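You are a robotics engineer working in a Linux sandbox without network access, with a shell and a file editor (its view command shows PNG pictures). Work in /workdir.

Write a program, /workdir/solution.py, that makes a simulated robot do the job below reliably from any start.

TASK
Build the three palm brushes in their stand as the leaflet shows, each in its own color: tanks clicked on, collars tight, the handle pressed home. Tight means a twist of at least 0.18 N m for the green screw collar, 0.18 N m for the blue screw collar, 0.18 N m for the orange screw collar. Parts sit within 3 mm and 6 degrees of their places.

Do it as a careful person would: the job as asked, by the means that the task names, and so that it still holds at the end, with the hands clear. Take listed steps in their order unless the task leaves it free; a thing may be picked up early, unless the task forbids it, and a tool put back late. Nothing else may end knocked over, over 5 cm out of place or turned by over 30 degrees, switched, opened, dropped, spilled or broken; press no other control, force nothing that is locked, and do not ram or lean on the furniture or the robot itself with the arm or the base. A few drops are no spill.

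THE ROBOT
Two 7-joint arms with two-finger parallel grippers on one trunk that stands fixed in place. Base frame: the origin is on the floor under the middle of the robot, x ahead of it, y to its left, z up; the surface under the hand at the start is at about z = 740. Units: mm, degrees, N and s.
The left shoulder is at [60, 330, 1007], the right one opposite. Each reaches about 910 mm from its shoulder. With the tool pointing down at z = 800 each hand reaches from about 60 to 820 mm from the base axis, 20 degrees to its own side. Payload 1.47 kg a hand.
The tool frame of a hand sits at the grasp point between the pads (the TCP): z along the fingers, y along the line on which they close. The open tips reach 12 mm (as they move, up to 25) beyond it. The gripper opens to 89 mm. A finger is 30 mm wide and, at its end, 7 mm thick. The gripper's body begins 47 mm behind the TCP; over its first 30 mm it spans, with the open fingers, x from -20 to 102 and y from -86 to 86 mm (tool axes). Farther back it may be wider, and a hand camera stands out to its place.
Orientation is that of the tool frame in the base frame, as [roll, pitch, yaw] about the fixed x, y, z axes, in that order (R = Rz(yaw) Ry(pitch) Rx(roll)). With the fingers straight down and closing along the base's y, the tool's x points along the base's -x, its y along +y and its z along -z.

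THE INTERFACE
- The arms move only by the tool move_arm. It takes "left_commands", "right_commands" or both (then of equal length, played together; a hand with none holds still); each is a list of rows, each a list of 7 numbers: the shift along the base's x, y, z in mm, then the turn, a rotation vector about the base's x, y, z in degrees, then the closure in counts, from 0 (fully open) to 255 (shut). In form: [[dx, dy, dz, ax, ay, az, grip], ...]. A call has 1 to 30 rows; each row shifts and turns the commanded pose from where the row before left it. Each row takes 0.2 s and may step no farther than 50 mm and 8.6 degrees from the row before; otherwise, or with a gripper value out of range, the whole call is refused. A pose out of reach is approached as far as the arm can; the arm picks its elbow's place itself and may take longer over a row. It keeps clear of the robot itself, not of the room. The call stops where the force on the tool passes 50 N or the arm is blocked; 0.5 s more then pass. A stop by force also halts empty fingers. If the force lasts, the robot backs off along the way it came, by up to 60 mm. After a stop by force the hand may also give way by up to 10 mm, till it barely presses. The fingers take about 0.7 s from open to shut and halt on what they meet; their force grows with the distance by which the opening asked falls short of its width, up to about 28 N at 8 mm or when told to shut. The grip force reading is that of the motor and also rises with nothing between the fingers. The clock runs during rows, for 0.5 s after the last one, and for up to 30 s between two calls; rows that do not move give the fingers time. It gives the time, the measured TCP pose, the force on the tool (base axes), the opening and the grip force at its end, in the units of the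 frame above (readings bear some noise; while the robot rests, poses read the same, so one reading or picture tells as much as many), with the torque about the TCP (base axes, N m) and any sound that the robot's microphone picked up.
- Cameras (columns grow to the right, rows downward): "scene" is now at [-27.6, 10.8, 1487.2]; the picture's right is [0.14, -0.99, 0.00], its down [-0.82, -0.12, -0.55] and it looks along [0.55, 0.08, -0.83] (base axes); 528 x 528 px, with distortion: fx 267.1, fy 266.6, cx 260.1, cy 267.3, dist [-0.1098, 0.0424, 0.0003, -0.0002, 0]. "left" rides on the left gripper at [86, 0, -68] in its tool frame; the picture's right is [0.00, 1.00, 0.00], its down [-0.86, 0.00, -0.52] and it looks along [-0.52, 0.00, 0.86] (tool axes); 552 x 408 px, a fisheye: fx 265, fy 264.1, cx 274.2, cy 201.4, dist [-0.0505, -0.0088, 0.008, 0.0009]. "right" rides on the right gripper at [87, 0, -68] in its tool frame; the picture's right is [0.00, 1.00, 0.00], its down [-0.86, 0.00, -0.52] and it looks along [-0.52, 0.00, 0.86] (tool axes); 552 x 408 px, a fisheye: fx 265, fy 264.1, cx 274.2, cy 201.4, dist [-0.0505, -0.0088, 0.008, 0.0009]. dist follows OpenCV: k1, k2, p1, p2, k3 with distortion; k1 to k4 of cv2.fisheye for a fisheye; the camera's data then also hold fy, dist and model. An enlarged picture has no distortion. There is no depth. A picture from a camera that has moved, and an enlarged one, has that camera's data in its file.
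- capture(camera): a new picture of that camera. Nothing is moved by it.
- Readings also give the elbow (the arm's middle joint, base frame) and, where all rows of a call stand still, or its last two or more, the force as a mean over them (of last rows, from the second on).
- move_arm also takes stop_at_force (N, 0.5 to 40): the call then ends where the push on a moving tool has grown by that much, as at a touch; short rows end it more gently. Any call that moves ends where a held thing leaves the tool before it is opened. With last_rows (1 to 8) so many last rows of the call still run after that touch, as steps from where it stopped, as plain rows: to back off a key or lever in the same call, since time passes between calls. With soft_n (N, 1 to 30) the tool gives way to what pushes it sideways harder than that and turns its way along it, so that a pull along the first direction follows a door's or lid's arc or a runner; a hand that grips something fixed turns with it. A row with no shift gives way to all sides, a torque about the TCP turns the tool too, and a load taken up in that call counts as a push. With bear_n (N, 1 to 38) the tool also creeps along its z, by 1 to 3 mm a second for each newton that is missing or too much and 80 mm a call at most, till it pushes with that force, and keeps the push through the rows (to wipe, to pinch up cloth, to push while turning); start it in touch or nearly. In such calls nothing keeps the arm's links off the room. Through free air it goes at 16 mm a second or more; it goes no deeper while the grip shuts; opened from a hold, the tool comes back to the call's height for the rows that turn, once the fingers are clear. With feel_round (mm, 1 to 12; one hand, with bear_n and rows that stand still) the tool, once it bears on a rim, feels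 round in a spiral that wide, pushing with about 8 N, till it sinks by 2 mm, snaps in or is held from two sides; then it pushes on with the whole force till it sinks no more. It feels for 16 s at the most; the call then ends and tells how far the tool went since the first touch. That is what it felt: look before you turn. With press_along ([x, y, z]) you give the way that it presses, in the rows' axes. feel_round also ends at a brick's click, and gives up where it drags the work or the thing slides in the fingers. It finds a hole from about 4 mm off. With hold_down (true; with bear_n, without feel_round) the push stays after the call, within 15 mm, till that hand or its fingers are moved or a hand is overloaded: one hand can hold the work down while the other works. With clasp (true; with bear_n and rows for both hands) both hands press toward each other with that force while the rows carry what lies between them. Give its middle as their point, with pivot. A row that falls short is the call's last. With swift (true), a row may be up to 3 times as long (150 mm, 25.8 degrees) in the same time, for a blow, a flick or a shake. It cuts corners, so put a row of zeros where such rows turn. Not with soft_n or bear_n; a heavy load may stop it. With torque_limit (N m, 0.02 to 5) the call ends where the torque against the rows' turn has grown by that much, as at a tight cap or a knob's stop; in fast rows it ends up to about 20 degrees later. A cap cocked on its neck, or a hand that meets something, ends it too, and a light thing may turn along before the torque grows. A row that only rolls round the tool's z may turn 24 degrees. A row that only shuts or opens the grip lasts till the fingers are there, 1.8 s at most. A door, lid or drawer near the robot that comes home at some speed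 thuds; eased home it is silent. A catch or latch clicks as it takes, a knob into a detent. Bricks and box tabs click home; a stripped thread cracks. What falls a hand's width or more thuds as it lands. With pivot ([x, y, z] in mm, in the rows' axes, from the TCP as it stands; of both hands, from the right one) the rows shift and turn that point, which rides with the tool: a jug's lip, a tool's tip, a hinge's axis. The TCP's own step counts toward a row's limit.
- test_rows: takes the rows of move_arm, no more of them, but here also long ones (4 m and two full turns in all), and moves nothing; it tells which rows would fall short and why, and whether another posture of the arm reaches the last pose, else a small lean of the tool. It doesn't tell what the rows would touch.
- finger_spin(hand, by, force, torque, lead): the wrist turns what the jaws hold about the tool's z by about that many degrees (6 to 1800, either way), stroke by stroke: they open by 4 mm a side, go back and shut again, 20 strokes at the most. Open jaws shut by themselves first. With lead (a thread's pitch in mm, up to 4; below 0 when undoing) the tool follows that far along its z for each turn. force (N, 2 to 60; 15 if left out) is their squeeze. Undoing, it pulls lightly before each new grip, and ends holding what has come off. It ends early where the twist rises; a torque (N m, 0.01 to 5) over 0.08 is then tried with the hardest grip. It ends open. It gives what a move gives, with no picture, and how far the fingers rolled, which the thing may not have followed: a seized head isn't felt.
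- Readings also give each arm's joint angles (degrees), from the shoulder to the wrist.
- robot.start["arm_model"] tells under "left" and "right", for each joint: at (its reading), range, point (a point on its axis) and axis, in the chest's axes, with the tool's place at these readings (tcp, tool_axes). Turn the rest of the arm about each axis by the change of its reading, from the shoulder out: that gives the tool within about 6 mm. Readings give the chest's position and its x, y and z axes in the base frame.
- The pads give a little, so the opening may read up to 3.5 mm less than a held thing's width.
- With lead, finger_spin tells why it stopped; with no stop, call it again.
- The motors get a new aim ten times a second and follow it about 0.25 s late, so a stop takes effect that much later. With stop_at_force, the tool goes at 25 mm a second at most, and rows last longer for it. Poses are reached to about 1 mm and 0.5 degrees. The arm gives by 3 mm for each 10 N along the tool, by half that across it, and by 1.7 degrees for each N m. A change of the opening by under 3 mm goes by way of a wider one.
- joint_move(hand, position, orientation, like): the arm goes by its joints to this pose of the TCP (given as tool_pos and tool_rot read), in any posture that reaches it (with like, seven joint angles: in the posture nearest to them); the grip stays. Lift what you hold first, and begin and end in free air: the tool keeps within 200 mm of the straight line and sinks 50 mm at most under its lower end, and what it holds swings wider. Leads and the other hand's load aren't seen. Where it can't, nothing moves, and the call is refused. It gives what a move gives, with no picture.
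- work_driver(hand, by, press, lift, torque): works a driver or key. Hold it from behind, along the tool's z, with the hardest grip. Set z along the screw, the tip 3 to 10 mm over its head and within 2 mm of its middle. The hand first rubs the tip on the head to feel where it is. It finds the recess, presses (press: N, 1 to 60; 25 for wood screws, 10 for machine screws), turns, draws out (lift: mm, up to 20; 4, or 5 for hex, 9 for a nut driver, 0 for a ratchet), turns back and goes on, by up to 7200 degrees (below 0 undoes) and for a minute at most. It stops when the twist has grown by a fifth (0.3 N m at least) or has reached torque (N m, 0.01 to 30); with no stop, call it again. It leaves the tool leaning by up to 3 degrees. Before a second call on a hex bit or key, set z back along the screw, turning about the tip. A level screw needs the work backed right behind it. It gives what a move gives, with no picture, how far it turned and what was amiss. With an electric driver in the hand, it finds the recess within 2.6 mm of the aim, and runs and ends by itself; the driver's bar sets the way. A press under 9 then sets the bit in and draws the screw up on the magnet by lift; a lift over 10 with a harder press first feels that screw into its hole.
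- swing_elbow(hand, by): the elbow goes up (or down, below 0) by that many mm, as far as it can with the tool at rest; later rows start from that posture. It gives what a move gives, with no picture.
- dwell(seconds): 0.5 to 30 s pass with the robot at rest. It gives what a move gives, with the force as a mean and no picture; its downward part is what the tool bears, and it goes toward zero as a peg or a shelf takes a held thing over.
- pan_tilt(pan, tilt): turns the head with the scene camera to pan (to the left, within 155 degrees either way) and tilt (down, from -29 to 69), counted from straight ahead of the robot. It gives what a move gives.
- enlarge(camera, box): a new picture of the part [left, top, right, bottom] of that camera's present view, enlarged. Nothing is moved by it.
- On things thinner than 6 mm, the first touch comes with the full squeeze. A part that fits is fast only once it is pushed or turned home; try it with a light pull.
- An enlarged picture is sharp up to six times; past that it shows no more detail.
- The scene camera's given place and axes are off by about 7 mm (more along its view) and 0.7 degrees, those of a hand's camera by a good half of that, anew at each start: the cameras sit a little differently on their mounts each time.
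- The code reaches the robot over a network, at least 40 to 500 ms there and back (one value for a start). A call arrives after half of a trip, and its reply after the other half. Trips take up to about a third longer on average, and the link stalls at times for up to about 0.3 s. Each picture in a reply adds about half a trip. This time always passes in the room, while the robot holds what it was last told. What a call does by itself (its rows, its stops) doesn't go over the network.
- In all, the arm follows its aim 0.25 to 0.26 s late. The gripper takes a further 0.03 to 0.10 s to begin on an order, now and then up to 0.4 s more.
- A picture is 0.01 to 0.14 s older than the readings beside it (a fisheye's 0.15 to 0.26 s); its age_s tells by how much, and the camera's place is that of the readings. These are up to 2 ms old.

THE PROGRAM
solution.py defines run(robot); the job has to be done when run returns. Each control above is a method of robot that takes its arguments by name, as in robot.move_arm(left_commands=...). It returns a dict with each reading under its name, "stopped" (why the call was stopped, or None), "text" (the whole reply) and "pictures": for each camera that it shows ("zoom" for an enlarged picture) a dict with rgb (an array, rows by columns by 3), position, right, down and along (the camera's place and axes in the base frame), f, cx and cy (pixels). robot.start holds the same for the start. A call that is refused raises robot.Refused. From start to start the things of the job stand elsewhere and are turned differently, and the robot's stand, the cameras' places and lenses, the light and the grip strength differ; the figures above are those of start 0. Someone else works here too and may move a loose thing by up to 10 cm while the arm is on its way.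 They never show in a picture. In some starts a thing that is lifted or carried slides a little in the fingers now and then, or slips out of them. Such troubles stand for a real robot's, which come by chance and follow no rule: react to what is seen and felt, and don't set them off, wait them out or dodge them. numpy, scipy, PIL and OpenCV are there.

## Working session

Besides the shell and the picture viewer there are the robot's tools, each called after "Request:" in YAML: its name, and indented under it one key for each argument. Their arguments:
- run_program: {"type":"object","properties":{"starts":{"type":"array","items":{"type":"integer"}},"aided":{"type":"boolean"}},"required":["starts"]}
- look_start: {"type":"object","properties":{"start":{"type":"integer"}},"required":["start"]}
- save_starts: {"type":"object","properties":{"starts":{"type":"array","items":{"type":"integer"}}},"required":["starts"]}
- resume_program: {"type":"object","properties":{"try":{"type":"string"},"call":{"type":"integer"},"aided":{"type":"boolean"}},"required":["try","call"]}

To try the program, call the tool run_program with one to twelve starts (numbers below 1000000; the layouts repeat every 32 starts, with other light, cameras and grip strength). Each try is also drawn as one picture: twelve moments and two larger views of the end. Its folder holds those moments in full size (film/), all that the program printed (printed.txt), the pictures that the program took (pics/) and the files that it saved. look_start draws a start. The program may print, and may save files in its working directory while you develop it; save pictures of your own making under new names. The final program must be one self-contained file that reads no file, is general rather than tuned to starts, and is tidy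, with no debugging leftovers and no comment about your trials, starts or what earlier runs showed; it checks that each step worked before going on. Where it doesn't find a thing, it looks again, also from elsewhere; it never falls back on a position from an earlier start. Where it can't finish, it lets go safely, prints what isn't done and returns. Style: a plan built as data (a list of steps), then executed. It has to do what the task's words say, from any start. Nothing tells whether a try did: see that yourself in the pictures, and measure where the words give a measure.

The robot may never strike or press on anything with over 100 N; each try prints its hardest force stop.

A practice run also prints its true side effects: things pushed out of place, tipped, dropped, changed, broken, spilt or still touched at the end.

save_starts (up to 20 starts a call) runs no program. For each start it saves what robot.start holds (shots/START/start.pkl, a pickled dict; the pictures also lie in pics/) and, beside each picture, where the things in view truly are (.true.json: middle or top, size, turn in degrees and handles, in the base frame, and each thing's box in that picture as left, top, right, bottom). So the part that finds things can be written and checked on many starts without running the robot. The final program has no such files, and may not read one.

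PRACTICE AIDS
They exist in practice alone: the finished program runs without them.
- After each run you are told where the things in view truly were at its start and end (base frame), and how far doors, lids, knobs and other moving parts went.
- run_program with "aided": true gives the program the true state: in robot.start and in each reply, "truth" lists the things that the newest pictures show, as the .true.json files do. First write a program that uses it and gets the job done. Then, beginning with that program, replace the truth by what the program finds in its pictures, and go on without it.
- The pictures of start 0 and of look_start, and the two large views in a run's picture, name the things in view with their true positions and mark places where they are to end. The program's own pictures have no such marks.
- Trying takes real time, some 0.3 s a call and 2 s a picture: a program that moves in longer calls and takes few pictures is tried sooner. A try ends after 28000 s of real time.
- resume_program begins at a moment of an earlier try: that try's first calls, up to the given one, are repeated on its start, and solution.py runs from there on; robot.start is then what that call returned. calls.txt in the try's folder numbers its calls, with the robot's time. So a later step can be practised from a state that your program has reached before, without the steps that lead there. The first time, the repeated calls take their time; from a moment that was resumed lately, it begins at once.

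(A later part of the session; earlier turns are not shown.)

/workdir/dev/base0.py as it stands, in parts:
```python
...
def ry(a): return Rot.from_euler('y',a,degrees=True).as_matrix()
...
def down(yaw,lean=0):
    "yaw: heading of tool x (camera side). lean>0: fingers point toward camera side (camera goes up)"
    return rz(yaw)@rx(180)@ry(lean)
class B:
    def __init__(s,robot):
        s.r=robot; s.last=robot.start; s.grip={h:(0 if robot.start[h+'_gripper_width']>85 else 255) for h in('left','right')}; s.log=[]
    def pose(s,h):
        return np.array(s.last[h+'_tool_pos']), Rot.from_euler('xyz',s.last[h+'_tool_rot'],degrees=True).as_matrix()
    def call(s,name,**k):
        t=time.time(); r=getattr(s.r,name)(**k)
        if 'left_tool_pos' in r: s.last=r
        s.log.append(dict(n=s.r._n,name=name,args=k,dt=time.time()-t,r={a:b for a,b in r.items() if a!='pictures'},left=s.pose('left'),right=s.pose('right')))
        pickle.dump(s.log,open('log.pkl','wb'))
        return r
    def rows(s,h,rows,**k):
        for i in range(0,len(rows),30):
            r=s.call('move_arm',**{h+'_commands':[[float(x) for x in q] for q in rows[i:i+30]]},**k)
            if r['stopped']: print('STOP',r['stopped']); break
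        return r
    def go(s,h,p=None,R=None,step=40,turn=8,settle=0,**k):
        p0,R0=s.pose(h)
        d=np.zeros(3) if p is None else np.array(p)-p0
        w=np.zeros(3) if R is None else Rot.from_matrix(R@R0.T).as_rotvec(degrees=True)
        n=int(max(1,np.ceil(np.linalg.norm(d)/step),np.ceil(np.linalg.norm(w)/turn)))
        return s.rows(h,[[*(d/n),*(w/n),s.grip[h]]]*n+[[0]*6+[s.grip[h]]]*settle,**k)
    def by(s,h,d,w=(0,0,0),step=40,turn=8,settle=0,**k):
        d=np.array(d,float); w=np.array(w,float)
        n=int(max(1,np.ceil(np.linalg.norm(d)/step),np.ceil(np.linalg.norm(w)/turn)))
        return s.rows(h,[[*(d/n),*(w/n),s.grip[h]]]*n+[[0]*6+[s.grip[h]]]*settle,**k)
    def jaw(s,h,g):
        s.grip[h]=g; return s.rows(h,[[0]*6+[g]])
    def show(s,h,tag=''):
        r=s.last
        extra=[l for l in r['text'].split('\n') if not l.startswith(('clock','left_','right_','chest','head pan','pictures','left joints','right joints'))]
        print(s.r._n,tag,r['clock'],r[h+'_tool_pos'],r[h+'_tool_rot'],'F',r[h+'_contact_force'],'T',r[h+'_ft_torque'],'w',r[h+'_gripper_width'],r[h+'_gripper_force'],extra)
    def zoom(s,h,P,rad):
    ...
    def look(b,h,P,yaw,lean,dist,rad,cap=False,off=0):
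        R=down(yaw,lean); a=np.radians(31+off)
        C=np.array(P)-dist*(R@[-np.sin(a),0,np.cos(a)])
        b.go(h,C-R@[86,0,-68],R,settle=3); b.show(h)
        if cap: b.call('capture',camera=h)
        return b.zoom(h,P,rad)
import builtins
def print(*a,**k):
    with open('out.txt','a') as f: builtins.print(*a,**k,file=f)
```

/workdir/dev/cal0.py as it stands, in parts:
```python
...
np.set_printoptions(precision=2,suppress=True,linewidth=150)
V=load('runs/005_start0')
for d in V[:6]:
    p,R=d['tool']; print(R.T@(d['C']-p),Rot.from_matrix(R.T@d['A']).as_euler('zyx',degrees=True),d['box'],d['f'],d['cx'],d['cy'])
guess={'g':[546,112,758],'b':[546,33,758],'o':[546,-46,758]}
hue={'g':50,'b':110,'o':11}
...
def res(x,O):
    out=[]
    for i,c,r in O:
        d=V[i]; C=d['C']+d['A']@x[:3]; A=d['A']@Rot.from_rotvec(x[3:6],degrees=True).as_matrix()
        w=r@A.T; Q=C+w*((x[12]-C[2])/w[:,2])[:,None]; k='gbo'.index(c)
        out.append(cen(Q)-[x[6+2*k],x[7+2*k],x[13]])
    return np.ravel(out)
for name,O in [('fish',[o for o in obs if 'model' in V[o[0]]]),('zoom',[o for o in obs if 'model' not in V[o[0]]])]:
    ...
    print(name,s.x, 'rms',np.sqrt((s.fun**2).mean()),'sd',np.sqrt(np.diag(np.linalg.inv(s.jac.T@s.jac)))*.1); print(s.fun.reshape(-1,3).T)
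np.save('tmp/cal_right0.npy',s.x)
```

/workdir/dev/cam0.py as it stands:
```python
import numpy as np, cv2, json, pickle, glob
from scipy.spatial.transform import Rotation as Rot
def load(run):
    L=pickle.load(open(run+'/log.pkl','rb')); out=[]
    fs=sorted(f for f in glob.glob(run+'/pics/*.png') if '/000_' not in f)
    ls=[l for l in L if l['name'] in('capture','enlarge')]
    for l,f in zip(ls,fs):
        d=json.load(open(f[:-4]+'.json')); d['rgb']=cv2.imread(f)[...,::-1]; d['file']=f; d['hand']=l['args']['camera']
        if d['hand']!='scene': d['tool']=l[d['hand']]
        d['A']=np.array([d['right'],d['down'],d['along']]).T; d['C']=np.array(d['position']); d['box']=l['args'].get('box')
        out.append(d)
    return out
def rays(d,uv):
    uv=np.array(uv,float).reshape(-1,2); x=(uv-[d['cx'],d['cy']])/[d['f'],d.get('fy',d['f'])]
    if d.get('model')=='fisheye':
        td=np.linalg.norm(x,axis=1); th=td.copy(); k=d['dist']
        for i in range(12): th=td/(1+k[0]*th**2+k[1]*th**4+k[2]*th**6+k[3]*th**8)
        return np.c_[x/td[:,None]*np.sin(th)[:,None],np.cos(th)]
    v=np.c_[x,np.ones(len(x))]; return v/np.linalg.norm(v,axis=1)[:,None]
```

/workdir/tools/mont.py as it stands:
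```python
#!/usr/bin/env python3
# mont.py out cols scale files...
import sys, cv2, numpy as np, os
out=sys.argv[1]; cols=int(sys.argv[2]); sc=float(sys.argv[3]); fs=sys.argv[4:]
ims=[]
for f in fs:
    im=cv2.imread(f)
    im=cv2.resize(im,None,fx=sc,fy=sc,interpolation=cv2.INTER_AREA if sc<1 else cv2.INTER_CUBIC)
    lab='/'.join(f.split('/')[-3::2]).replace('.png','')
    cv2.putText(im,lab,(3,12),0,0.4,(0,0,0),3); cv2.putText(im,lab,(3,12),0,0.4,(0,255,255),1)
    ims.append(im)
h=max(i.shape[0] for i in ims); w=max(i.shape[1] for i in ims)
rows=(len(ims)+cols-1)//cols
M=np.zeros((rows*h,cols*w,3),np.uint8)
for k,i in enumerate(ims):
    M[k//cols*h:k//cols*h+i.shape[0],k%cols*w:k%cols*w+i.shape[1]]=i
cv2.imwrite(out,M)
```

Request:
run_program:
  starts: [0]
  aided: true

```text
start 0: the program ran to its end; ended at 77 s after 69 calls; force stops 0; side effects: none; picture: runs/006_start0/film.png
truly, at the start (base frame, mm): green brush head middle [538.0, 224.0, 770.0], turned 96.0 degrees; soap valve middle [378.0, 51.0, 763.0], turned -29.0 degrees; soap plunger middle [434.0, -307.0, 772.0], turned 177.0 degrees; green push button middle [396.0, -193.0, 761.0], turned 85.0 degrees; blue brush head middle [603.0, 371.0, 770.0], turned 65.0 degrees; soap valve middle [664.0, 25.0, 763.0], turned 57.0 degrees; soap plunger middle [437.0, -243.0, 772.0], turned 21.0 degrees; blue push button middle [567.0, -236.0, 761.0], turned 171.0 degrees; orange brush head middle [428.0, 190.0, 770.0], turned 26.0 degrees; soap valve middle [417.0, -147.0, 763.0], turned -32.0 degrees; soap plunger middle [432.0, 3.0, 772.0], turned -56.0 degrees; orange push button middle [618.0, -347.0, 757.0], turned 52.0 degrees; green soap tank middle [387.0, 423.0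, 776.0], turned 48.0 degrees; green screw collar middle [679.0, -128.0, 759.0], turned -55.0 degrees; blue soap tank middle [444.0, 498.0, 764.0], turned 130.0 degrees; blue screw collar middle [520.0, -150.0, 760.0], turned -90.0 degrees
truly, at the end (base frame, mm): green brush head middle [538.0, 224.0, 770.0], turned 96.0 degrees; soap valve middle [378.0, 51.0, 763.0], turned -29.0 degrees; soap plunger middle [434.0, -307.0, 772.0], turned 177.0 degrees; green push button middle [396.0, -193.0, 761.0], turned 85.0 degrees; blue brush head middle [603.0, 371.0, 770.0], turned 65.0 degrees; soap valve middle [664.0, 25.0, 763.0], turned 57.0 degrees; soap plunger middle [437.0, -243.0, 772.0], turned 21.0 degrees; blue push button middle [567.0, -236.0, 761.0], turned 171.0 degrees; orange brush head middle [428.0, 190.0, 770.0], turned 26.0 degrees; soap valve middle [417.0, -147.0, 763.0], turned -32.0 degrees; soap plunger middle [432.0, 3.0, 772.0], turned -56.0 degrees; orange push button middle [618.0, -347.0, 757.0], turned 52.0 degrees; green soap tank middle [387.0, 423.0, 776.0], turned 48.0 degrees; green screw collar middle [679.0, -128.0, 759.0], turned -55.0 degrees; blue soap tank middle [444.0, 498.0, 764.0], turned 130.0 degrees; blue screw collar middle [520.0, -150.0, 760.0], turned -90.0 degrees
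```

```bash
cd /workdir; cut -c1-200 runs/006_start0/out.txt | sed 's/ F .* w / /' | sed -n '1,6p;15,50p' | grep -v '^[0-9]*  .*\[\]$' | head -30; python3 - <<'EOF'
s=open('dev/cal0.py').read()
s=s.replace("V=load('runs/005_start0')","V=load('runs/006_start0'); V=V[:14] if sys.argv[1]=='right' else V[17:]")
s=s.replace("for d in V[:6]:","for d in V[1:14:2]:").replace(",d['box'],d['f'],d['cx'],d['cy']","")
s=s.replace("guess={'g':[546,112,758],'b':[546,33,758],'o':[546,-46,758]}","guess={'g':[558,128,758],'b':[558,45,758],'o':[558,-38,758]}").replace("<20 and","<14 and")
s=s.replace("cal_right0.npy'","cal_%s0.npy'%sys.argv[1]")
open('dev/cal0.py','w').write(s)
EOF
python3 dev/cal0.py right;python3 dev/cal0.py left
```

```text
6 after 7.8 [550.4, 45.7, 874.3] [-179.9, -0.1, -0.3] 88.5 0.0 []
10 after 12.3 [557.0, 48.1, 902.0] [179.6, 0.1, 90.0] 88.5 0.0 []
14 after 15.4 [527.7, -7.1, 939.7] [-179.9, -25.0, 60.1] 88.5 0.0 []
[-42.4, -13.9, 23.2, 118.4, 5.5, 74.4, -11.4]
46 after 53.8 [549.1, 40.3, 872.7] [-180.0, 0.0, -0.1] 88.8 0.0 []
[-4.1, 30.5, 41.3, 100.0, -23.2, 58.3, 45.7]
50 after 58.4 [557.5, 49.4, 902.0] [-179.8, 0.0, 90.1] 88.8 0.0 []
[7.5, 24.9, 25.8, 97.6, -12.1, 60.6, 127.4]
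54 after 61.5 [529.5, -7.2, 940.7] [179.9, -25.0, 59.9] 88.8 0.1 []
[25.6, 28.7, 25.2, 86.6, -36.2, 78.7, 119.7]
58 after 65.2 [479.3, 46.4, 867.8] [179.9, -35.0, 0.2] 88.8 0.1 []
[10.8, 5.7, 25.9, 136.1, -69.1, 23.7, 97.5]
62 after 69.7 [559.4, 41.6, 901.6] [-179.8, -0.2, -90.1] 88.8 0.1 []
[-6.3, 30.7, 44.4, 96.1, -23.6, 62.8, -45.0]
66 after 72.8 [580.6, 85.0, 904.5] [180.0, -20.0, -119.9] 88.8 0.1 []
[-25.0, 39.4, 56.0, 93.4, -13.1, 64.6, -89.5]
70 after 76.8 [577.7, 9.7, 916.0] [179.8, 10.2, -60.3] 88.8 0.0 []
[13.6, 42.4, 32.1, 68.7, -24.4, 84.5, -15.4]
[ 86.52   0.03 -67.15] [ 89.99 -31.15  -0.04]
[ 86.68  -0.13 -67.35] [ 90.   -31.15   0.04]
[ 86.59  -0.34 -67.53] [ 90.   -31.16   0.02]
[ 86.36   0.23 -67.32] [ 90.07 -31.18   0.04]
[ 86.49   0.12 -67.81] [ 90.02 -31.12   0.02]
[ 86.51  -0.04 -67.61] [ 90.07 -31.13   0.01]
[ 86.47  -0.   -67.47] [ 90.08 -31.12  -0.01]
fish [ -2.95   3.4   -4.62  -0.33   0.29  -0.59 557.6  130.85 557.98  45.04 558.3  -40.94 761.56  14.53] rms 0.11234954716058321 sd [0.24 0.21 0.79 0.04 0.07 0.18 0.29 0.29 0.04 0.04 0.28 0.29 0.09 0.05]
[[ 0.05  0.02  0.08  0.03  0.07  0.03 -0.15 -0.09 -0.11 -0.   -0.04  0.01  0.05  0.07  0.09  0.06  0.05  0.03 -0.05 -0.08 -0.14]
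 [-0.1  -0.01 -0.01  0.02  0.1   0.22  0.04  0.02 -0.03 -0.16 -0.03 -0.17  0.   -0.02  0.12  0.23 -0.16 -0.28 -0.    0.09  0.12]
 [-0.03  0.01  0.16  0.01 -0.13  0.01 -0.15 -0.11  0.09 -0.13 -0.03  0.17 -0.12  0.04  0.22 -0.03  0.04  0.16 -0.3  -0.09  0.18]]
zoom [ -2.64   3.52  -5.04  -0.21   0.09  -0.55 557.68 131.16 557.96  45.08 558.19 -41.06 761.54  14.82] rms 0.09068426101941408 sd [0.24 0.21 0.78 0.04 0.07 0.18 0.28 0.29 0.04 0.04 0.28 0.28 0.09 0.05]
[[ 0.07  0.1   0.08  0.01  0.05  0.09 -0.1  -0.13 -0.15  0.02  0.01  0.    0.04  0.05  0.08  0.08  0.08  0.07 -0.14 -0.17 -0.21]
 [ 0.02  0.   -0.02 -0.03  0.02  0.15  0.06  0.   -0.   -0.12 -0.03 -0.07 -0.16 -0.05  0.01  0.28  0.   -0.16 -0.    0.05  0.1 ]
 [-0.04 -0.05  0.05  0.05 -0.06 -0.02  0.02 -0.    0.08 -0.07 -0.04  0.09 -0.12 -0.06  0.11  0.    0.01  0.12 -0.15 -0.05  0.12]]
[ 87.2   0.6 -68.1] [ 90.1  -31.16   0.1 ]
[ 85.9    0.61 -68.4 ] [ 90.   -31.07   0.06]
[ 86.61   0.59 -68.3 ] [ 90.04 -31.18  -0.01]
[ 87.46   0.43 -67.55] [ 90.07 -31.15  -0.01]
[ 86.84  -0.69 -68.3 ] [ 90.05 -31.16  -0.01]
[ 87.08  -1.08 -67.91] [ 89.98 -31.19  -0.01]
[ 87.37  -0.12 -68.15] [ 90.07 -31.14   0.01]
fish [ -1.99  -0.67  -2.07   0.25   0.61  -0.83 557.41 130.05 558.61  44.38 559.69 -41.35 762.54  14.42] rms 0.14739251640203663 sd [0.23 0.18 0.72 0.04 0.07 0.17 0.26 0.27 0.04 0.04 0.26 0.26 0.09 0.05]
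[[-0.05  0.05  0.19 -0.07 -0.11 -0.16 -0.06 -0.05 -0.01 -0.04  0.03  0.13  0.22  0.14 -0.03 -0.02 -0.06 -0.08  0.06  0.01 -0.02]
 [-0.04 -0.14 -0.06 -0.13  0.    0.1  -0.01  0.11 -0.04 -0.09  0.08 -0.2   0.19  0.21  0.29  0.17 -0.06  0.06 -0.05 -0.2  -0.09]
 [ 0.02 -0.05  0.24  0.12 -0.17  0.18 -0.1  -0.28  0.24 -0.13 -0.12  0.33 -0.15 -0.08  0.3   0.   -0.12  0.2  -0.31 -0.25  0.24]]
zoom [ -1.1   -0.83  -2.79   0.29   0.22  -0.23 558.36 130.36 558.55  44.4  558.68 -41.52 762.75  14.71] rms 0.10299561187092009 sd [0.23 0.18 0.72 0.04 0.07 0.17 0.27 0.27 0.04 0.04 0.26 0.26 0.09 0.05]
[[ 0.    0.03  0.05  0.07  0.06  0.06 -0.11 -0.08 -0.04 -0.03  0.02  0.07  0.18  0.08  0.03 -0.1  -0.11 -0.13  0.    0.   -0.06]
 [ 0.08  0.04  0.11 -0.08  0.01 -0.02 -0.02 -0.01 -0.06 -0.01  0.   -0.01  0.25  0.23  0.2  -0.05 -0.07 -0.05 -0.13 -0.19 -0.16]
 [-0.05 -0.13  0.09  0.08 -0.12  0.07  0.05 -0.05  0.15 -0.01 -0.09  0.13 -0.1  -0.1   0.2  -0.01 -0.07  0.14 -0.19 -0.12  0.16]]
```

```bash
cd /workdir; cat > dev/t.py <<'EOF'
import sys; sys.path.insert(0,'dev')
from cam0 import *
np.set_printoptions(precision=2,suppress=True,linewidth=170)
run='runs/006_start0'
L=pickle.load(open(run+'/log.pkl','rb')); V=load(run)
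st=pickle.load(open('shots/0/start.pkl','rb'))
def fk(h,q):
    m=st['arm_model'][h]; R=np.eye(3); t=np.zeros(3)
    for a,p,ax,x in zip(m['at'],m['point'],m['axis'],q):
        Q=Rot.from_rotvec(np.array(ax)/np.linalg.norm(ax)*(x-a),degrees=True).as_matrix()
        t=t+R@(p-Q@p); R=R@Q
    return R@m['tcp']+t+st['chest position'], R@np.array(m['tool_axes']).T
idx=[i for i,l in enumerate(L) if l['name'] in('capture','enlarge')]
for i,d in zip(idx,V):
    if L[i]['name']=='enlarge' and i+1<len(L) and not any(L[i+1]['args'][d['hand']+'_commands'][0]):
        h=d['hand']; p,R=L[i+1][h]; p0,R0=L[i][h]
        M=np.array([86.5,0,-67.4]) if h=='right' else np.array([86.7,0,-68])
        pf,Rf=fk(h,L[i+1]['r'][h+'_joint angles'])
        print(h,'moved',p-p0,'cam-tool(world)',d['C']-p-R@M,'fk-tool',pf-p,Rot.from_matrix(Rf@R.T).as_rotvec(degrees=True))
EOF
python3 dev/t.py;  tools/mont.py tmp/m.png 3 0.9 $(ls runs/006_start0/pics/*zoom.png | sed -n '8,10p')
```

```text
right moved [0. 0. 0.] cam-tool(world) [ 0.02 -0.03 -0.25] fk-tool [-0.1  -0.36 -0.17] [-0.07  0.05  0.01]
right moved [-0.1  0.   0. ] cam-tool(world) [-0.03  0.18 -0.05] fk-tool [ 0.05 -0.46 -0.06] [-0.02  0.08  0.01]
right moved [ 0.   0.  -0.1] cam-tool(world) [-0.28  0.19  0.26] fk-tool [ 0.64 -0.52  0.19] [-0.04 -0.06 -0.01]
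right moved [-0.1 -0.1  0. ] cam-tool(world) [ 0.04 -0.13 -0.15] fk-tool [-0.22 -0.28 -0.78] [-0.04  0.08 -0.01]
right moved [ 0.  -0.1 -0.1] cam-tool(world) [-0.12  0.1   0.51] fk-tool [-0.06  0.27  0.31] [ 0.02 -0.01  0.04]
right moved [ 0.  -0.1  0. ] cam-tool(world) [0.06 0.12 0.2 ] fk-tool [ 0.04  0.07 -0.34] [-0.06  0.01  0.03]
right moved [0.  0.1 0. ] cam-tool(world) [-0.11 -0.15  0.08] fk-tool [-0.35  0.35  0.18] [ 0.02 -0.02  0.02]
left moved [-0.2 -0.1 -0.1] cam-tool(world) [ 0.7  -0.35  0.2 ] fk-tool [ 0.45 -0.4   0.7 ] [-0.01 -0.04  0.09]
left moved [ 0.  -0.1  0. ] cam-tool(world) [ 0.61 -0.7   0.4 ] fk-tool [ 0.04  0.88 -0.38] [0.13 0.09 0.05]
left moved [0. 0. 0.] cam-tool(world) [ 0.41 -0.48  0.23] fk-tool [-0.43 -0.1   0.05] [-0.02  0.02 -0.07]
left moved [0.1 0.  0. ] cam-tool(world) [ 0.78 -0.43  0.07] fk-tool [-0.22 -0.6   0.15] [-0.11  0.   -0.07]
left moved [0.  0.  0.1] cam-tool(world) [ 0.69 -0.14  0.2 ] fk-tool [ 0.01  0.41 -0.66] [0.04 0.08 0.08]
left moved [0.  0.  0.1] cam-tool(world) [ 0.82 -0.73  0.05] fk-tool [ 0.36  0.08 -0.28] [-0.03 -0.    0.03]
left moved [-0.1  0.1 -0.1] cam-tool(world) [ 0.55 -0.64  0.13] fk-tool [ 0.2  -0.85  0.41] [-0.06 -0.06 -0.08]
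```

View /workdir/tmp/m.png

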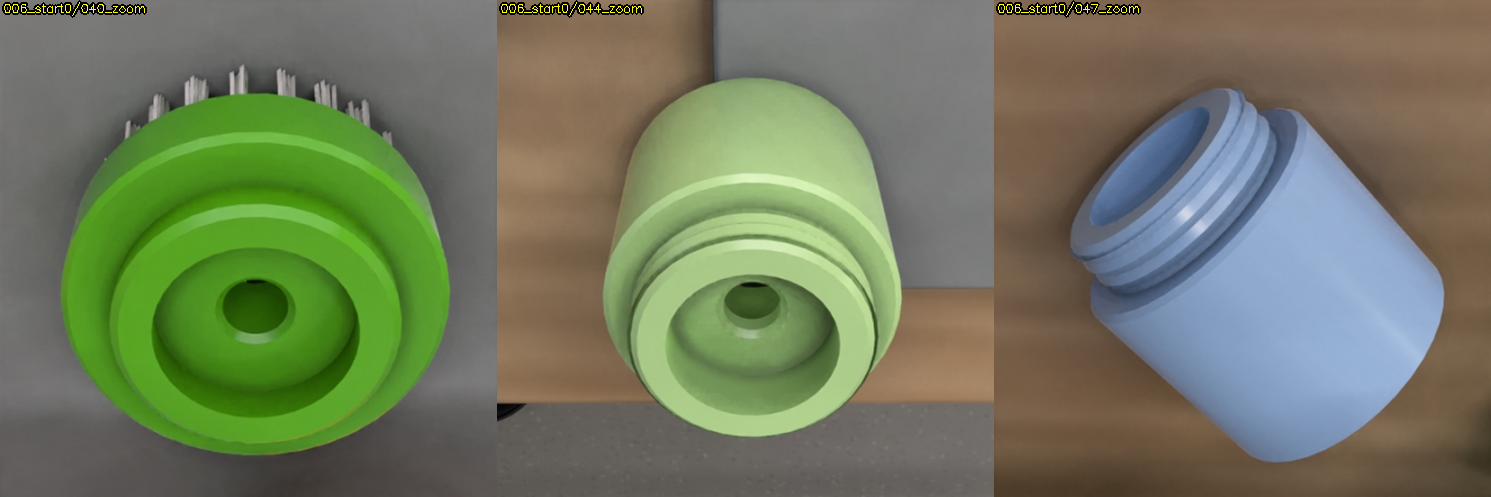

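```bash
cd /workdir; sed -i 's/    return np.ravel(out)/    out.append([x[12]-762.2,0,0])\n    return np.ravel(out)/' dev/cal0.py; sed -i 's/\[x\[12\]-762.2,0,0\]/[10*(x[12]-762.2),0,0]/' dev/cal0.py; python3 dev/cal0.py right | grep ^zoom; python3 dev/cal0.py left | grep ^zoom
cat > dev/prof0.py <<'EOF'
import sys; sys.path.insert(0,'dev')
from cam0 import *
from scipy.ndimage import map_coordinates, gaussian_filter, maximum_filter
from scipy.optimize import minimize
np.set_printoptions(precision=2,suppress=True,linewidth=170)
def fix(d):
    x=np.load('tmp/cal_%s0.npy'%d['hand']); d['C']=d['C']+d['A']@x[:3]; d['A']=d['A']@Rot.from_rotvec(x[3:6],degrees=True).as_matrix(); return d
def proj(d,P):
    c=(P-d['C'])@d['A']; return c[...,:2]/c[...,2:]*d['f']+[d['cx'],d['cy']]
V={v['file'][5:8]+v['file'][-12:-9]:fix(v) for r in('runs/005_start0','runs/006_start0') for v in load(r)}
def grads(d):
    im=d['rgb'].astype(np.float32)
    return [gaussian_filter(im,(.8,.8,0),order=o) for o in((0,1,0),(1,0,0))]
ph=np.linspace(0,2*np.pi,120,endpoint=False)
def score(d,G,xy,r,z):
    r=np.asarray(r,float)[...,None]; z=np.asarray(z,float)[...,None]
    P=np.stack([xy[0]+r*np.cos(ph),xy[1]+r*np.sin(ph),z+0*ph],-1); u=proj(d,P)
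    t=np.roll(u,-1,-2)-np.roll(u,1,-2); t/=np.linalg.norm(t,axis=-1)[...,None]
    sh=u.shape[:-1]; u=u.reshape(-1,120,2).astype(np.float32)
    g=[np.concatenate([cv2.remap(g,u[i:i+30000],None,1) for i in range(0,len(u),30000)]).reshape(*sh,3) for g in G]
    e=np.linalg.norm(g[0]*t[...,1:]-g[1]*t[...,:1],axis=-1)-2*np.linalg.norm(g[0]*t[...,:1]+g[1]*t[...,1:],axis=-1)
    return np.log1p(np.maximum(e,0)/2).mean(-1)
if __name__=='__main__':
  for name,key,xy,R,H,z0 in [('head','006040',(538,224),27,36,752),('tank','006044',(387,423),23,48,752),('valve','005034',(417,-147),7,22,752),('button','005037',(396,-193),18,18,752),('plunger','005040',(437,-243),9,40,752),('collar','005044',(520,-150),25,16,752),('seat','005028',(558,45),32,12,762),('socket','005030',(606,2),9,14,762)]:
    d=V[key]; G=grads(d)
    best=None
    r,z=np.meshgrid(np.arange(2,R+1.5,.25),np.arange(-2,H+4,.4))
    for dy in np.arange(-1.2,1.3,.2) if name!='socket' else np.arange(-3,3,.2):
        s=np.sort(score(d,G,(xy[0],xy[1]+dy),r,z+z0).ravel())[-10:].sum()
        if best is None or s>best[0]: best=(s,dy)
    xy=(xy[0],xy[1]+best[1])
    r,z=np.meshgrid(np.arange(2,R+1.5,.1),np.arange(-3,H+5,.1)); S=score(d,G,xy,r,z+z0)
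    pk=np.argwhere((S==maximum_filter(S,(13,9))))
    pk=sorted(pk,key=lambda p:-S[tuple(p)])[:12]
    print(name,np.array(xy),[(round(float(r[tuple(p)]),1),round(float(z[tuple(p)]),1),round(float(S[tuple(p)]),1)) for p in pk])
EOF
python3 dev/prof0.py
```

```text
zoom [ -2.49   3.97  -6.26  -0.19   0.09  -0.77 557.34 131.34 557.92  45.02 558.46 -41.34 762.19  14.85] rms 0.128158781543651 sd [0.25 0.22 0.78 0.04 0.07 0.18 0.29 0.3  0.05 0.04 0.28 0.29 0.01 0.05]
zoom [ -1.22  -1.2   -1.56   0.28   0.23  -0.1  558.56 130.11 558.57  44.43 558.52 -41.22 762.21  14.67] rms 0.1286957722317726 sd [0.23 0.18 0.7  0.04 0.07 0.17 0.26 0.27 0.04 0.04 0.26 0.26 0.01 0.05]
head [538.  223.6] [(14.0, 35.1, 2.6), (4.6, 28.1, 2.6), (27.0, 28.1, 2.2), (19.7, 33.9, 2.0), (5.6, 29.1, 1.8), (26.1, 29.3, 1.7), (18.5, 35.0, 1.4), (20.6, 35.7, 1.2), (19.5, 37.0, 1.1), (27.1, 16.7, 1.0), (20.8, 32.6, 0.9), (21.6, 34.5, 0.9)]
tank [387. 422.] [(18.2, 45.9, 3.1), (13.0, 47.0, 2.9), (4.6, 36.0, 2.4), (17.2, 47.0, 2.1), (23.5, 36.0, 1.7), (4.4, 33.4, 1.7), (3.7, 34.4, 1.7), (18.9, 39.7, 1.6), (20.6, 42.9, 1.5), (19.6, 44.1, 1.4), (22.5, 37.0, 1.3), (23.5, -1.1, 1.2)]
valve [ 417.  -147.4] [(7.0, 21.3, 2.4), (5.5, 22.8, 1.7), (7.0, 11.1, 1.2), (3.9, 1.8, 1.2), (5.1, 4.4, 0.8), (6.4, 7.0, 0.6), (7.0, 8.2, 0.6), (4.3, 5.8, 0.5), (3.1, 3.4, 0.4), (4.1, 15.9, 0.4), (3.0, 13.9, 0.4), (3.5, 14.8, 0.4)]
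button [ 396.  -192.8] [(13.1, 13.4, 1.9), (10.6, 16.5, 1.5), (18.5, 1.5, 1.5), (18.1, 2.7, 1.4), (19.3, 3.4, 1.1), (18.7, 4.4, 0.9), (14.4, 11.1, 0.8), (15.8, 9.0, 0.8), (13.1, 2.8, 0.8), (15.0, 7.1, 0.5), (11.3, 9.5, 0.5), (16.1, 19.8, 0.4)]
plunger [ 437.  -242.4] [(9.0, 40.1, 2.1), (4.0, 3.1, 2.0), (7.5, 41.9, 1.6), (8.9, 26.0, 1.5), (4.0, 8.1, 0.7), (6.2, 20.9, 0.5), (9.0, 30.5, 0.5), (7.6, 10.3, 0.5), (9.0, 32.8, 0.4), (9.0, 35.7, 0.4), (9.0, 34.9, 0.4), (2.8, 5.7, 0.4)]
collar [ 520.  -150.2] [(13.8, 16.5, 3.0), (25.5, 14.0, 2.5), (13.1, 14.8, 1.9), (23.0, 16.6, 1.9), (12.0, 12.7, 1.3), (17.7, 4.1, 1.0), (20.0, 0.4, 1.0), (24.4, -1.8, 0.9), (25.2, 0.5, 0.9), (24.9, -0.5, 0.8), (25.7, 2.1, 0.8), (18.7, 6.5, 0.8)]
seat [558.  45.] [(14.6, 0.8, 2.8), (25.8, 10.4, 2.0), (29.9, 10.8, 1.6), (23.1, 4.2, 1.4), (23.3, 2.7, 1.3), (22.8, 3.4, 1.3), (32.4, 7.8, 1.3), (28.5, -2.8, 1.3), (23.8, 5.5, 1.2), (32.0, 6.5, 1.2), (31.2, 9.1, 1.2), (24.4, 5.0, 1.2)]
socket [606.    2.6] [(4.7, 4.0, 3.0), (9.1, 5.3, 1.8), (6.0, 5.3, 1.8), (7.0, 8.9, 0.8), (2.0, -1.8, 0.7), (10.2, 3.2, 0.7), (2.2, 8.6, 0.6), (2.0, -3.0, 0.6), (6.7, 0.0, 0.6), (9.2, -0.4, 0.6), (7.9, 10.6, 0.6), (4.1, 8.8, 0.5)]
```

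```bash
cd /workdir; python3 - <<'EOF'
s=open('dev/base0.py').read()
s=s.replace("import builtins","""    def fine(s,h,p,R=None,n=3,tol=.4):
        for i in range(n):
            s.go(h,p,R,settle=1)
            if np.linalg.norm((s.pose(h)[0]-p)[:2])<tol: break
def cnt(w): return int(np.clip(round(252-w*2.82),0,255))
def ext(w): return 25-57*(1-np.sqrt(1-((w/2-7.5)/57)**2))
import builtins""")
s=s.replace("s.grip={h:(0 if robot.start[h+'_gripper_width']>85 else 255)","s.grip={h:(cnt(robot.start[h+'_gripper_width']) if robot.start[h+'_gripper_force']<3 else 255)")
open('dev/base0.py','w').write(s)
EOF
cat dev/base0.py > solution.py; cat >> solution.py <<'EOF'
def run(robot):
    b=B(robot); h='right'
    b.call('move_arm',left_commands=[[0,0,0,0,0,-18,0]]*10,right_commands=[[0,0,0,0,0,-18,0]]*10)
    b.go(h,[470,-70,800],down(0))
    for w in (89,70,50,26,0):
        b.jaw(h,cnt(w)); b.go(h,[470,-70,752+ext(w)+4]); b.by(h,[0,0,-8],step=.5,stop_at_force=4); b.show(h,f'touch {w} {752+ext(w):.1f}'); b.call('dwell',seconds=.5); b.show(h); b.go(h,[470,-70,800])
    b.jaw(h,0)
    b.go(h,[500,-200,950])
    S=np.array([558,131,762])
    def pick(h,xy,tip,w,yaw=0):
        b.jaw(h,cnt(w+20)); b.go(h,[*xy,900],down(yaw)); b.fine(h,[*xy,752+tip+ext(w)+25],down(yaw)); b.fine(h,[*xy,752+tip+ext(w)],down(yaw)); b.show(h,'pre'); b.jaw(h,255); b.show(h,'grip'); b.by(h,[0,0,100]); b.show(h,'lift')
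        b.zoom(h,b.pose(h)[0]-[0,0,ext(w)],w/2+15)
    def side(h,w,H):
        o='left' if h=='right' else 'right'; sg=1 if h=='left' else -1
        b.go(h,[500,sg*100,1000],down(90*sg),settle=2); b.show(h,'side'); b.jaw(o,0)
        b.look(o,[500,sg*100,1000-ext(w)],90*sg,90,220,H,off=-31)
        b.go(o,[450,-sg*250,1000],down(0))
    def put(h,z,f=8):
        b.go(h,[*S[:2],920],down(0)); b.fine(h,[*S[:2],z+28],down(0)); b.show(h,'above')
        b.by(h,[0,0,-32],step=2,stop_at_force=f); b.show(h,f'down exp {z:.1f}')
    def leave(h,w):
        b.jaw(h,cnt(w+12)); b.show(h,'open'); b.by(h,[0,0,40]); b.jaw(h,0); b.zoom(h,b.pose(h)[0]-[0,0,65],40); b.by(h,[0,0,60])
    h='left'
    pick(h,(538,224),18,54); side(h,54,40); put(h,762+18+ext(54)); leave(h,54); b.go(h,[450,300,1000])
    h='right'
    pick(h,(417,-147),16.5,14,yaw=-20); side(h,14,30); put(h,762+19+16.5+25); leave(h,14); b.go(h,[450,-250,1000])
    h='left'
    pick(h,(387,423),15,47,yaw=50); side(h,47,40); put(h,762+29+15+ext(47),5)
    for f in (10,20,30):
        b.rows(h,[[0]*6+[255]]*6,bear_n=f); b.show(h,f'bear {f}')
    leave(h,47); b.go(h,[450,300,1000])
    h='right'
    pick(h,(437,-243),35,18,yaw=90); side(h,18,35); put(h,762+29+36-24+35+25); leave(h,18)
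    pick(h,(396,-193),4,26); side(h,26,30); put(h,762+29+47+4+25); leave(h,26)
    for t in b.last['truth']:
        if abs(t['centre'][1]-131)<30: print(t)
EOF
```

```text
(no output)
```

Request:
run_program:
  starts: [0]
  aided: true

```text
start 0: the program ran to its end; ended at 241 s after 161 calls; force stops 0; side effects: none; picture: runs/007_start0/film.png
truly, at the start (base frame, mm): green brush head middle [538.0, 224.0, 770.0], turned 96.0 degrees; soap valve middle [378.0, 51.0, 763.0], turned -29.0 degrees; soap plunger middle [434.0, -307.0, 772.0], turned 177.0 degrees; green push button middle [396.0, -193.0, 761.0], turned 85.0 degrees; blue brush head middle [603.0, 371.0, 770.0], turned 65.0 degrees; soap valve middle [664.0, 25.0, 763.0], turned 57.0 degrees; soap plunger middle [437.0, -243.0, 772.0], turned 21.0 degrees; blue push button middle [567.0, -236.0, 761.0], turned 171.0 degrees; orange brush head middle [428.0, 190.0, 770.0], turned 26.0 degrees; soap valve middle [417.0, -147.0, 763.0], turned -32.0 degrees; soap plunger middle [432.0, 3.0, 772.0], turned -56.0 degrees; orange push button middle [618.0, -347.0, 757.0], turned 52.0 degrees; green soap tank middle [387.0, 423.0, 776.0], turned 48.0 degrees; green screw collar middle [679.0, -128.0, 759.0], turned -55.0 degrees; blue soap tank middle [444.0, 498.0, 764.0], turned 130.0 degrees; blue screw collar middle [520.0, -150.0, 760.0], turned -90.0 degrees
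truly, at the end (base frame, mm): green brush head middle [558.0, 131.0, 780.0], turned 95.0 degrees; soap valve middle [378.0, 51.0, 763.0], turned -29.0 degrees; soap plunger middle [434.0, -307.0, 772.0], turned 177.0 degrees; green push button middle [559.0, 131.0, 849.0], turned 86.0 degrees; blue brush head middle [603.0, 371.0, 770.0], turned 65.0 degrees; soap valve middle [664.0, 25.0, 763.0], turned 57.0 degrees; soap plunger middle [559.0, 132.0, 826.0], turned -85.0 degrees; blue push button middle [567.0, -236.0, 761.0], turned 171.0 degrees; orange brush head middle [428.0, 190.0, 770.0], turned 26.0 degrees; soap valve middle [558.0, 131.0, 793.0], turned -10.0 degrees; soap plunger middle [432.0, 3.0, 772.0], turned -56.0 degrees; orange push button middle [618.0, -347.0, 757.0], turned 53.0 degrees; green soap tank middle [558.0, 131.0, 816.0], turned 0.0 degrees; green screw collar middle [679.0, -128.0, 759.0], turned -55.0 degrees; blue soap tank middle [444.0, 498.0, 764.0], turned 130.0 degrees; blue screw collar middle [520.0, -150.0, 760.0], turned -90.0 degrees
```

```bash
cd /workdir; grep -v -e ' pre ' -e ' side ' -e ' lift ' -e '^{' runs/007_start0/out.txt | sed -E 's/\] \[[^]]*\] F/] F/; s/ T \[[^]]*\]//; s/, / /g' | cut -c1-260 | awk 'NR<=10 || $2 !~ /^[0-9]/';  tools/mont.py tmp/m.png 5 0.55 $(ls runs/007_start0/pics/*zoom.png | sed -n '1~3p') $(ls runs/007_start0/pics/*zoom.png | sed -n '2~3p') $(ls runs/007_start0/pics/*zoom.png | sed -n '3~3p')
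```

```text
STOP stopped in row 11 (right hand): the force on the tool changed by as much as was asked; the commanded pose now lies on the row's line as far along as the tool got
6 touch 89 763.4 8.9 [470.2 -71.4 764.3] F [0.1 -0.3 -0.4] w 88.5 0.2 ["stopped in row 11 (right hand): the force on the tool changed by as much as was asked; the commanded pose now lies on the row's line as far along as the tool got"]
7  9.9 [470.1 -71.4 764.3] F [0.4 0.2 0.7] w 88.5 0.0 []
STOP stopped in row 8 (right hand): the force on the tool changed by as much as was asked; the commanded pose now lies on the row's line as far along as the tool got
11 touch 70 769.9 14.7 [470.9 -69.4 770.9] F [-0.6 0.1 1.0] w 69.9 0.0 ["stopped in row 8 (right hand): the force on the tool changed by as much as was asked; the commanded pose now lies on the row's line as far along as the tool got"]
12  15.7 [471.0 -69.2 770.9] F [0.4 0.0 0.3] w 69.9 0.0 []
STOP stopped in row 11 (right hand): the force on the tool changed by as much as was asked; the commanded pose now lies on the row's line as far along as the tool got
16 touch 50 774.2 21.1 [469.8 -70.2 774.9] F [0.1 -0.1 0.6] w 49.9 0.1 ["stopped in row 11 (right hand): the force on the tool changed by as much as was asked; the commanded pose now lies on the row's line as far along as the tool got"]
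17  22.2 [469.9 -70.1 774.9] F [-1.2 0.4 0.0] w 49.9 0.0 []
STOP stopped in row 12 (right hand): the force on the tool changed by as much as was asked; the commanded pose now lies on the row's line as far along as the tool got
21 touch 26 776.7 27.9 [470.6 -69.2 777.2] F [0.2 0.1 0.5] w 26.8 0.1 ["stopped in row 12 (right hand): the force on the tool changed by as much as was asked; the commanded pose now lies on the row's line as far along as the tool got"]
STOP stopped in row 11 (right hand): the force on the tool changed by as much as was asked; the commanded pose now lies on the row's line as far along as the tool got
26 touch 0 776.5 34.5 [471.5 -70.2 776.3] F [1.1 0.4 -0.2] w 0.0 22.8 ["stopped in row 11 (right hand): the force on the tool changed by as much as was asked; the commanded pose now lies on the row's line as far along as the tool got"]
39 grip 50.8 [538.6 223.7 791.9] F [-0.1 0.2 -0.5] w 53.6 27.1 []
STOP stopped in row 16 (right hand): the arm was blocked (hand on something outside); the commanded pose is now the measured one
50 above 70.5 [558.4 130.9 829.8] F [0.4 0.4 0.2] w 53.6 27.5 ['stops so far: 1']
STOP stopped in row 15 (left hand): the force on the tool changed by as much as was asked; the commanded pose now lies on the row's line as far along as the tool got
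51 down exp 801.6 74.1 [558.4 131.0 802.1] F [0.5 0.1 1.1] w 53.6 27.7 ['stops so far: 1' "stopped in row 15 (left hand): the force on the tool changed by as much as was asked; the commanded pose now lies on the row's line as far along as the tool got"]
52 open 75.1 [558.3 131.0 802.0] F [-0.2 0.9 -0.2] w 65.8 0.1 ['stops so far: 1']
65 grip 88.6 [417.1 -147.6 792.6] F [-0.2 0.1 0.6] w 13.5 27.6 ['stops so far: 1']
76 above 107.5 [557.7 131.3 850.6] F [0.0 -0.5 -0.5] w 13.5 28.2 ['stops so far: 1']
77 down exp 822.5 111.2 [558.0 131.8 823.4] F [-1.7 -1.7 6.5] w 13.5 27.9 ['stops so far: 1']
78 open 112.6 [557.9 131.7 823.4] F [0.1 0.0 -0.5] w 26.7 0.0 ['stops so far: 1']
92 grip 131.0 [387.3 423.3 789.8] F [-0.9 0.7 -0.8] w 46.7 27.9 ['stops so far: 1']
STOP stopped in row 16 (right hand): the arm was blocked (hand on something outside); the commanded pose is now the measured one
102 above 148.2 [557.7 131.1 856.3] F [0.0 0.4 -0.5] w 46.1 27.6 ['stops so far: 2']
STOP stopped in row 13 (left hand): the force on the tool changed by as much as was asked; the commanded pose now lies on the row's line as far along as the tool got
103 down exp 828.7 151.3 [558.5 129.2 837.7] F [0.0 0.5 0.0] w 46.1 27.7 ['heard: snap' 'stops so far: 2' "stopped in row 13 (left hand): the force on the tool changed by as much as was asked; the commanded pose now lies on the row's line as far along as the t
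104 bear 10 153.1 [559.2 129.3 836.9] F [-2.2 2.2 9.6] w 46.1 28.1 ['stops so far: 2']
105 bear 20 154.8 [559.8 129.3 836.9] F [-5.4 4.9 19.5] w 46.1 27.8 ['stops so far: 2']
106 bear 30 156.6 [560.7 129.4 833.1] F [-6.1 7.4 28.8] w 46.1 27.8 ['stops so far: 2']
107 open 158.5 [560.4 129.5 833.6] F [-0.1 0.0 0.0] w 59.3 0.1 ['stops so far: 2']
120 grip 173.3 [436.9 -243.0 811.4] F [-0.2 0.3 -0.8] w 18.1 27.9 ['stops so far: 2']
131 above 195.0 [558.5 131.2 891.4] F [-1.5 -0.5 0.5] w 18.1 27.8 ['stops so far: 2']
STOP stopped in row 16 (right hand): the force on the tool changed by as much as was asked; the commanded pose now lies on the row's line as far along as the tool got
132 down exp 863.0 199.1 [559.1 131.6 865.6] F [0.4 -0.4 0.0] w 18.1 27.7 ['stops so far: 2' "stopped in row 16 (right hand): the force on the tool changed by as much as was asked; the commanded pose now lies on the row's line as far along as the tool got"]
133 open 200.1 [558.6 131.4 865.3] F [0.0 -0.4 0.3] w 30.5 0.1 ['stops so far: 2']
145 grip 213.4 [395.9 -192.7 780.7] F [-0.6 -0.5 -0.2] w 25.7 27.7 ['stops so far: 2']
156 above 232.7 [558.7 131.3 895.3] F [-0.4 -0.4 -0.4] w 25.7 27.9 ['stops so far: 2']
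157 down exp 867.0 236.5 [559.3 131.0 868.5] F [-0.6 -0.6 8.2] w 25.7 28.2 ['stops so far: 2']
158 open 237.9 [559.3 131.0 868.5] F [-0.4 -0.7 -0.5] w 38.9 0.0 ['stops so far: 2']
```

View /workdir/tmp/m.png

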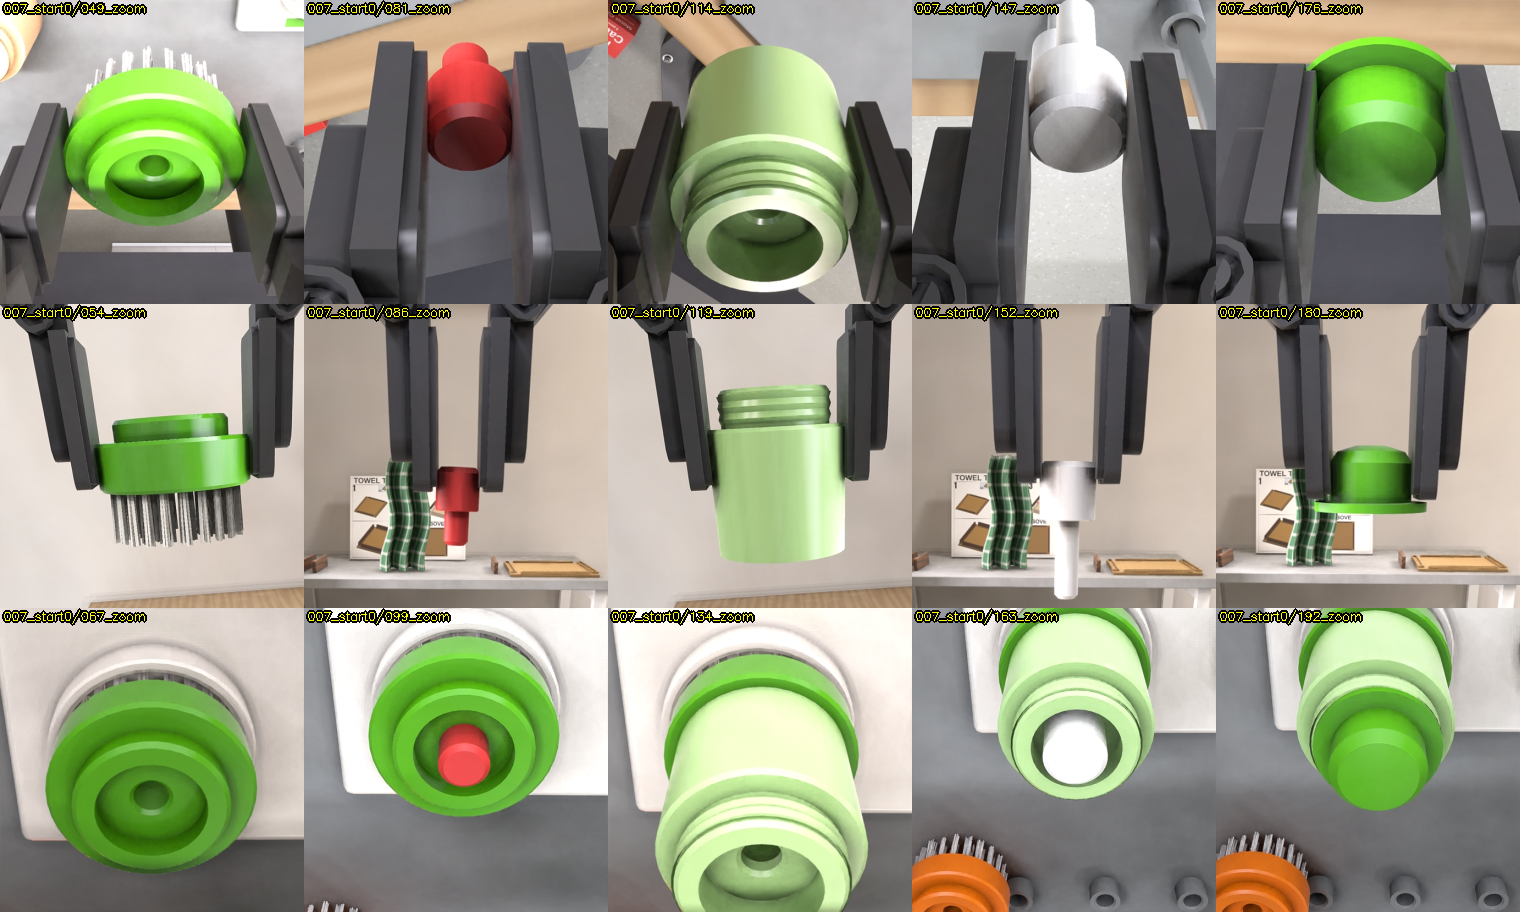

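```bash
cd /workdir; python3 - <<'EOF'
s=open('dev/base0.py').read()
s=s.replace("'left joints','right joints'))]","'left joints','right joints','stops so far'))]; extra=[e.replace('the force on the tool changed by as much as was asked','force').replace(\"; the commanded pose now lies on the row's line as far along as the tool got\",'') for e in extra]")
s=s.replace("if r['stopped']: print('STOP',r['stopped']); break","if r['stopped']:\n                if 'as was asked' not in r['stopped']: print('STOP',r['stopped'])\n                break")
s+='''
def tr(b,*names):
    for t in b.last.get('truth',[]):
        if any(n in t['name'] for n in names): print('    ',t['name'],t['centre'],t['yaw'],t['tilt'])
'''
open('dev/base0.py','w').write(s)
EOF
cat dev/base0.py > solution.py; cat >> solution.py <<'EOF'
def run(robot):
    b=B(robot); h='right'
    S=np.array([558.3,131,762])
    a=ry(29)@[0,0,1]; c=np.array([679,-128,759.])
    b.go(h,[600,-128,950],down(90)); R=down(180,29); b.go(h,[660,-128,950],down(170)); b.jaw(h,cnt(64))
    g=c+a*(-8+4+ext(51)); b.fine(h,g+a*30,R); b.fine(h,g,R); b.show(h,'pre'); b.jaw(h,255); b.show(h,'grip'); b.by(h,[0,0,100]); b.go(h,[600,-50,930],down(170))
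    b.zoom(h,b.pose(h)[0]-[0,0,18],38)
    b.go(h,[*S[:2],930],down(90),settle=1); tr(b,'green'); b.show(h)
    z=840-8+4+ext(51)
    b.fine(h,[*S[:2],z+32],down(90)); b.by(h,[0,0,-34],step=2,stop_at_force=5); b.show(h,'down'); tr(b,'green')
    r=b.call('finger_spin',hand=h,by=1080,lead=3,torque=0.25); b.show(h,'spin'); b.zoom(h,b.pose(h)[0]-[0,0,18],38); b.call('dwell',seconds=.5); tr(b,'green')
    b.grip[h]=cnt(60)
    b.by(h,[0,0,130]); b.jaw(h,0)
    for yaw,lean in((-90,60),(-60,30),(0,10)):
        b.look(h,[520,-325,830],yaw,lean,300,110,off=-12)
EOF
```

```text
(no output)
```

Request:
resume_program:
  try: "runs/007_start0"
  call: 161
  aided: true

```text
start 0: the program ran to its end; ended at 283 s after 29 calls; force stops 0; side effects: none; picture: runs/008_start0/film.png
truly, at the start (base frame, mm): green brush head middle [538.0, 224.0, 770.0], turned 96.0 degrees; soap valve middle [378.0, 51.0, 763.0], turned -29.0 degrees; soap plunger middle [434.0, -307.0, 772.0], turned 177.0 degrees; green push button middle [396.0, -193.0, 761.0], turned 85.0 degrees; blue brush head middle [603.0, 371.0, 770.0], turned 65.0 degrees; soap valve middle [664.0, 25.0, 763.0], turned 57.0 degrees; soap plunger middle [437.0, -243.0, 772.0], turned 21.0 degrees; blue push button middle [567.0, -236.0, 761.0], turned 171.0 degrees; orange brush head middle [428.0, 190.0, 770.0], turned 26.0 degrees; soap valve middle [417.0, -147.0, 763.0], turned -32.0 degrees; soap plunger middle [432.0, 3.0, 772.0], turned -56.0 degrees; orange push button middle [618.0, -347.0, 757.0], turned 52.0 degrees; green soap tank middle [387.0, 423.0, 776.0], turned 48.0 degrees; green screw collar middle [679.0, -128.0, 759.0], turned -55.0 degrees; blue soap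 tank middle [444.0, 498.0, 764.0], turned 130.0 degrees; blue screw collar middle [520.0, -150.0, 760.0], turned -90.0 degrees
truly, at the end (base frame, mm): green brush head middle [559.0, 132.0, 780.0], turned 95.0 degrees; soap valve middle [378.0, 51.0, 763.0], turned -29.0 degrees; soap plunger middle [434.0, -307.0, 772.0], turned 177.0 degrees; green push button middle [560.0, 131.0, 849.0], turned 86.0 degrees; blue brush head middle [603.0, 371.0, 770.0], turned 65.0 degrees; soap valve middle [664.0, 25.0, 763.0], turned 57.0 degrees; soap plunger middle [559.0, 132.0, 826.0], turned -84.0 degrees; blue push button middle [567.0, -236.0, 761.0], turned 171.0 degrees; orange brush head middle [428.0, 190.0, 770.0], turned 26.0 degrees; soap valve middle [558.0, 131.0, 793.0], turned -10.0 degrees; soap plunger middle [432.0, 3.0, 772.0], turned -56.0 degrees; orange push button middle [618.0, -347.0, 757.0], turned 53.0 degrees; green soap tank middle [559.0, 132.0, 816.0], turned 0.0 degrees; green screw collar middle [679.0, -128.0, 759.0], turned -55.0 degrees; blue soap tank middle [444.0, 498.0, 764.0], turned 130.0 degrees; blue screw collar middle [520.0, -150.0, 760.0], turned -90.0 degrees
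```

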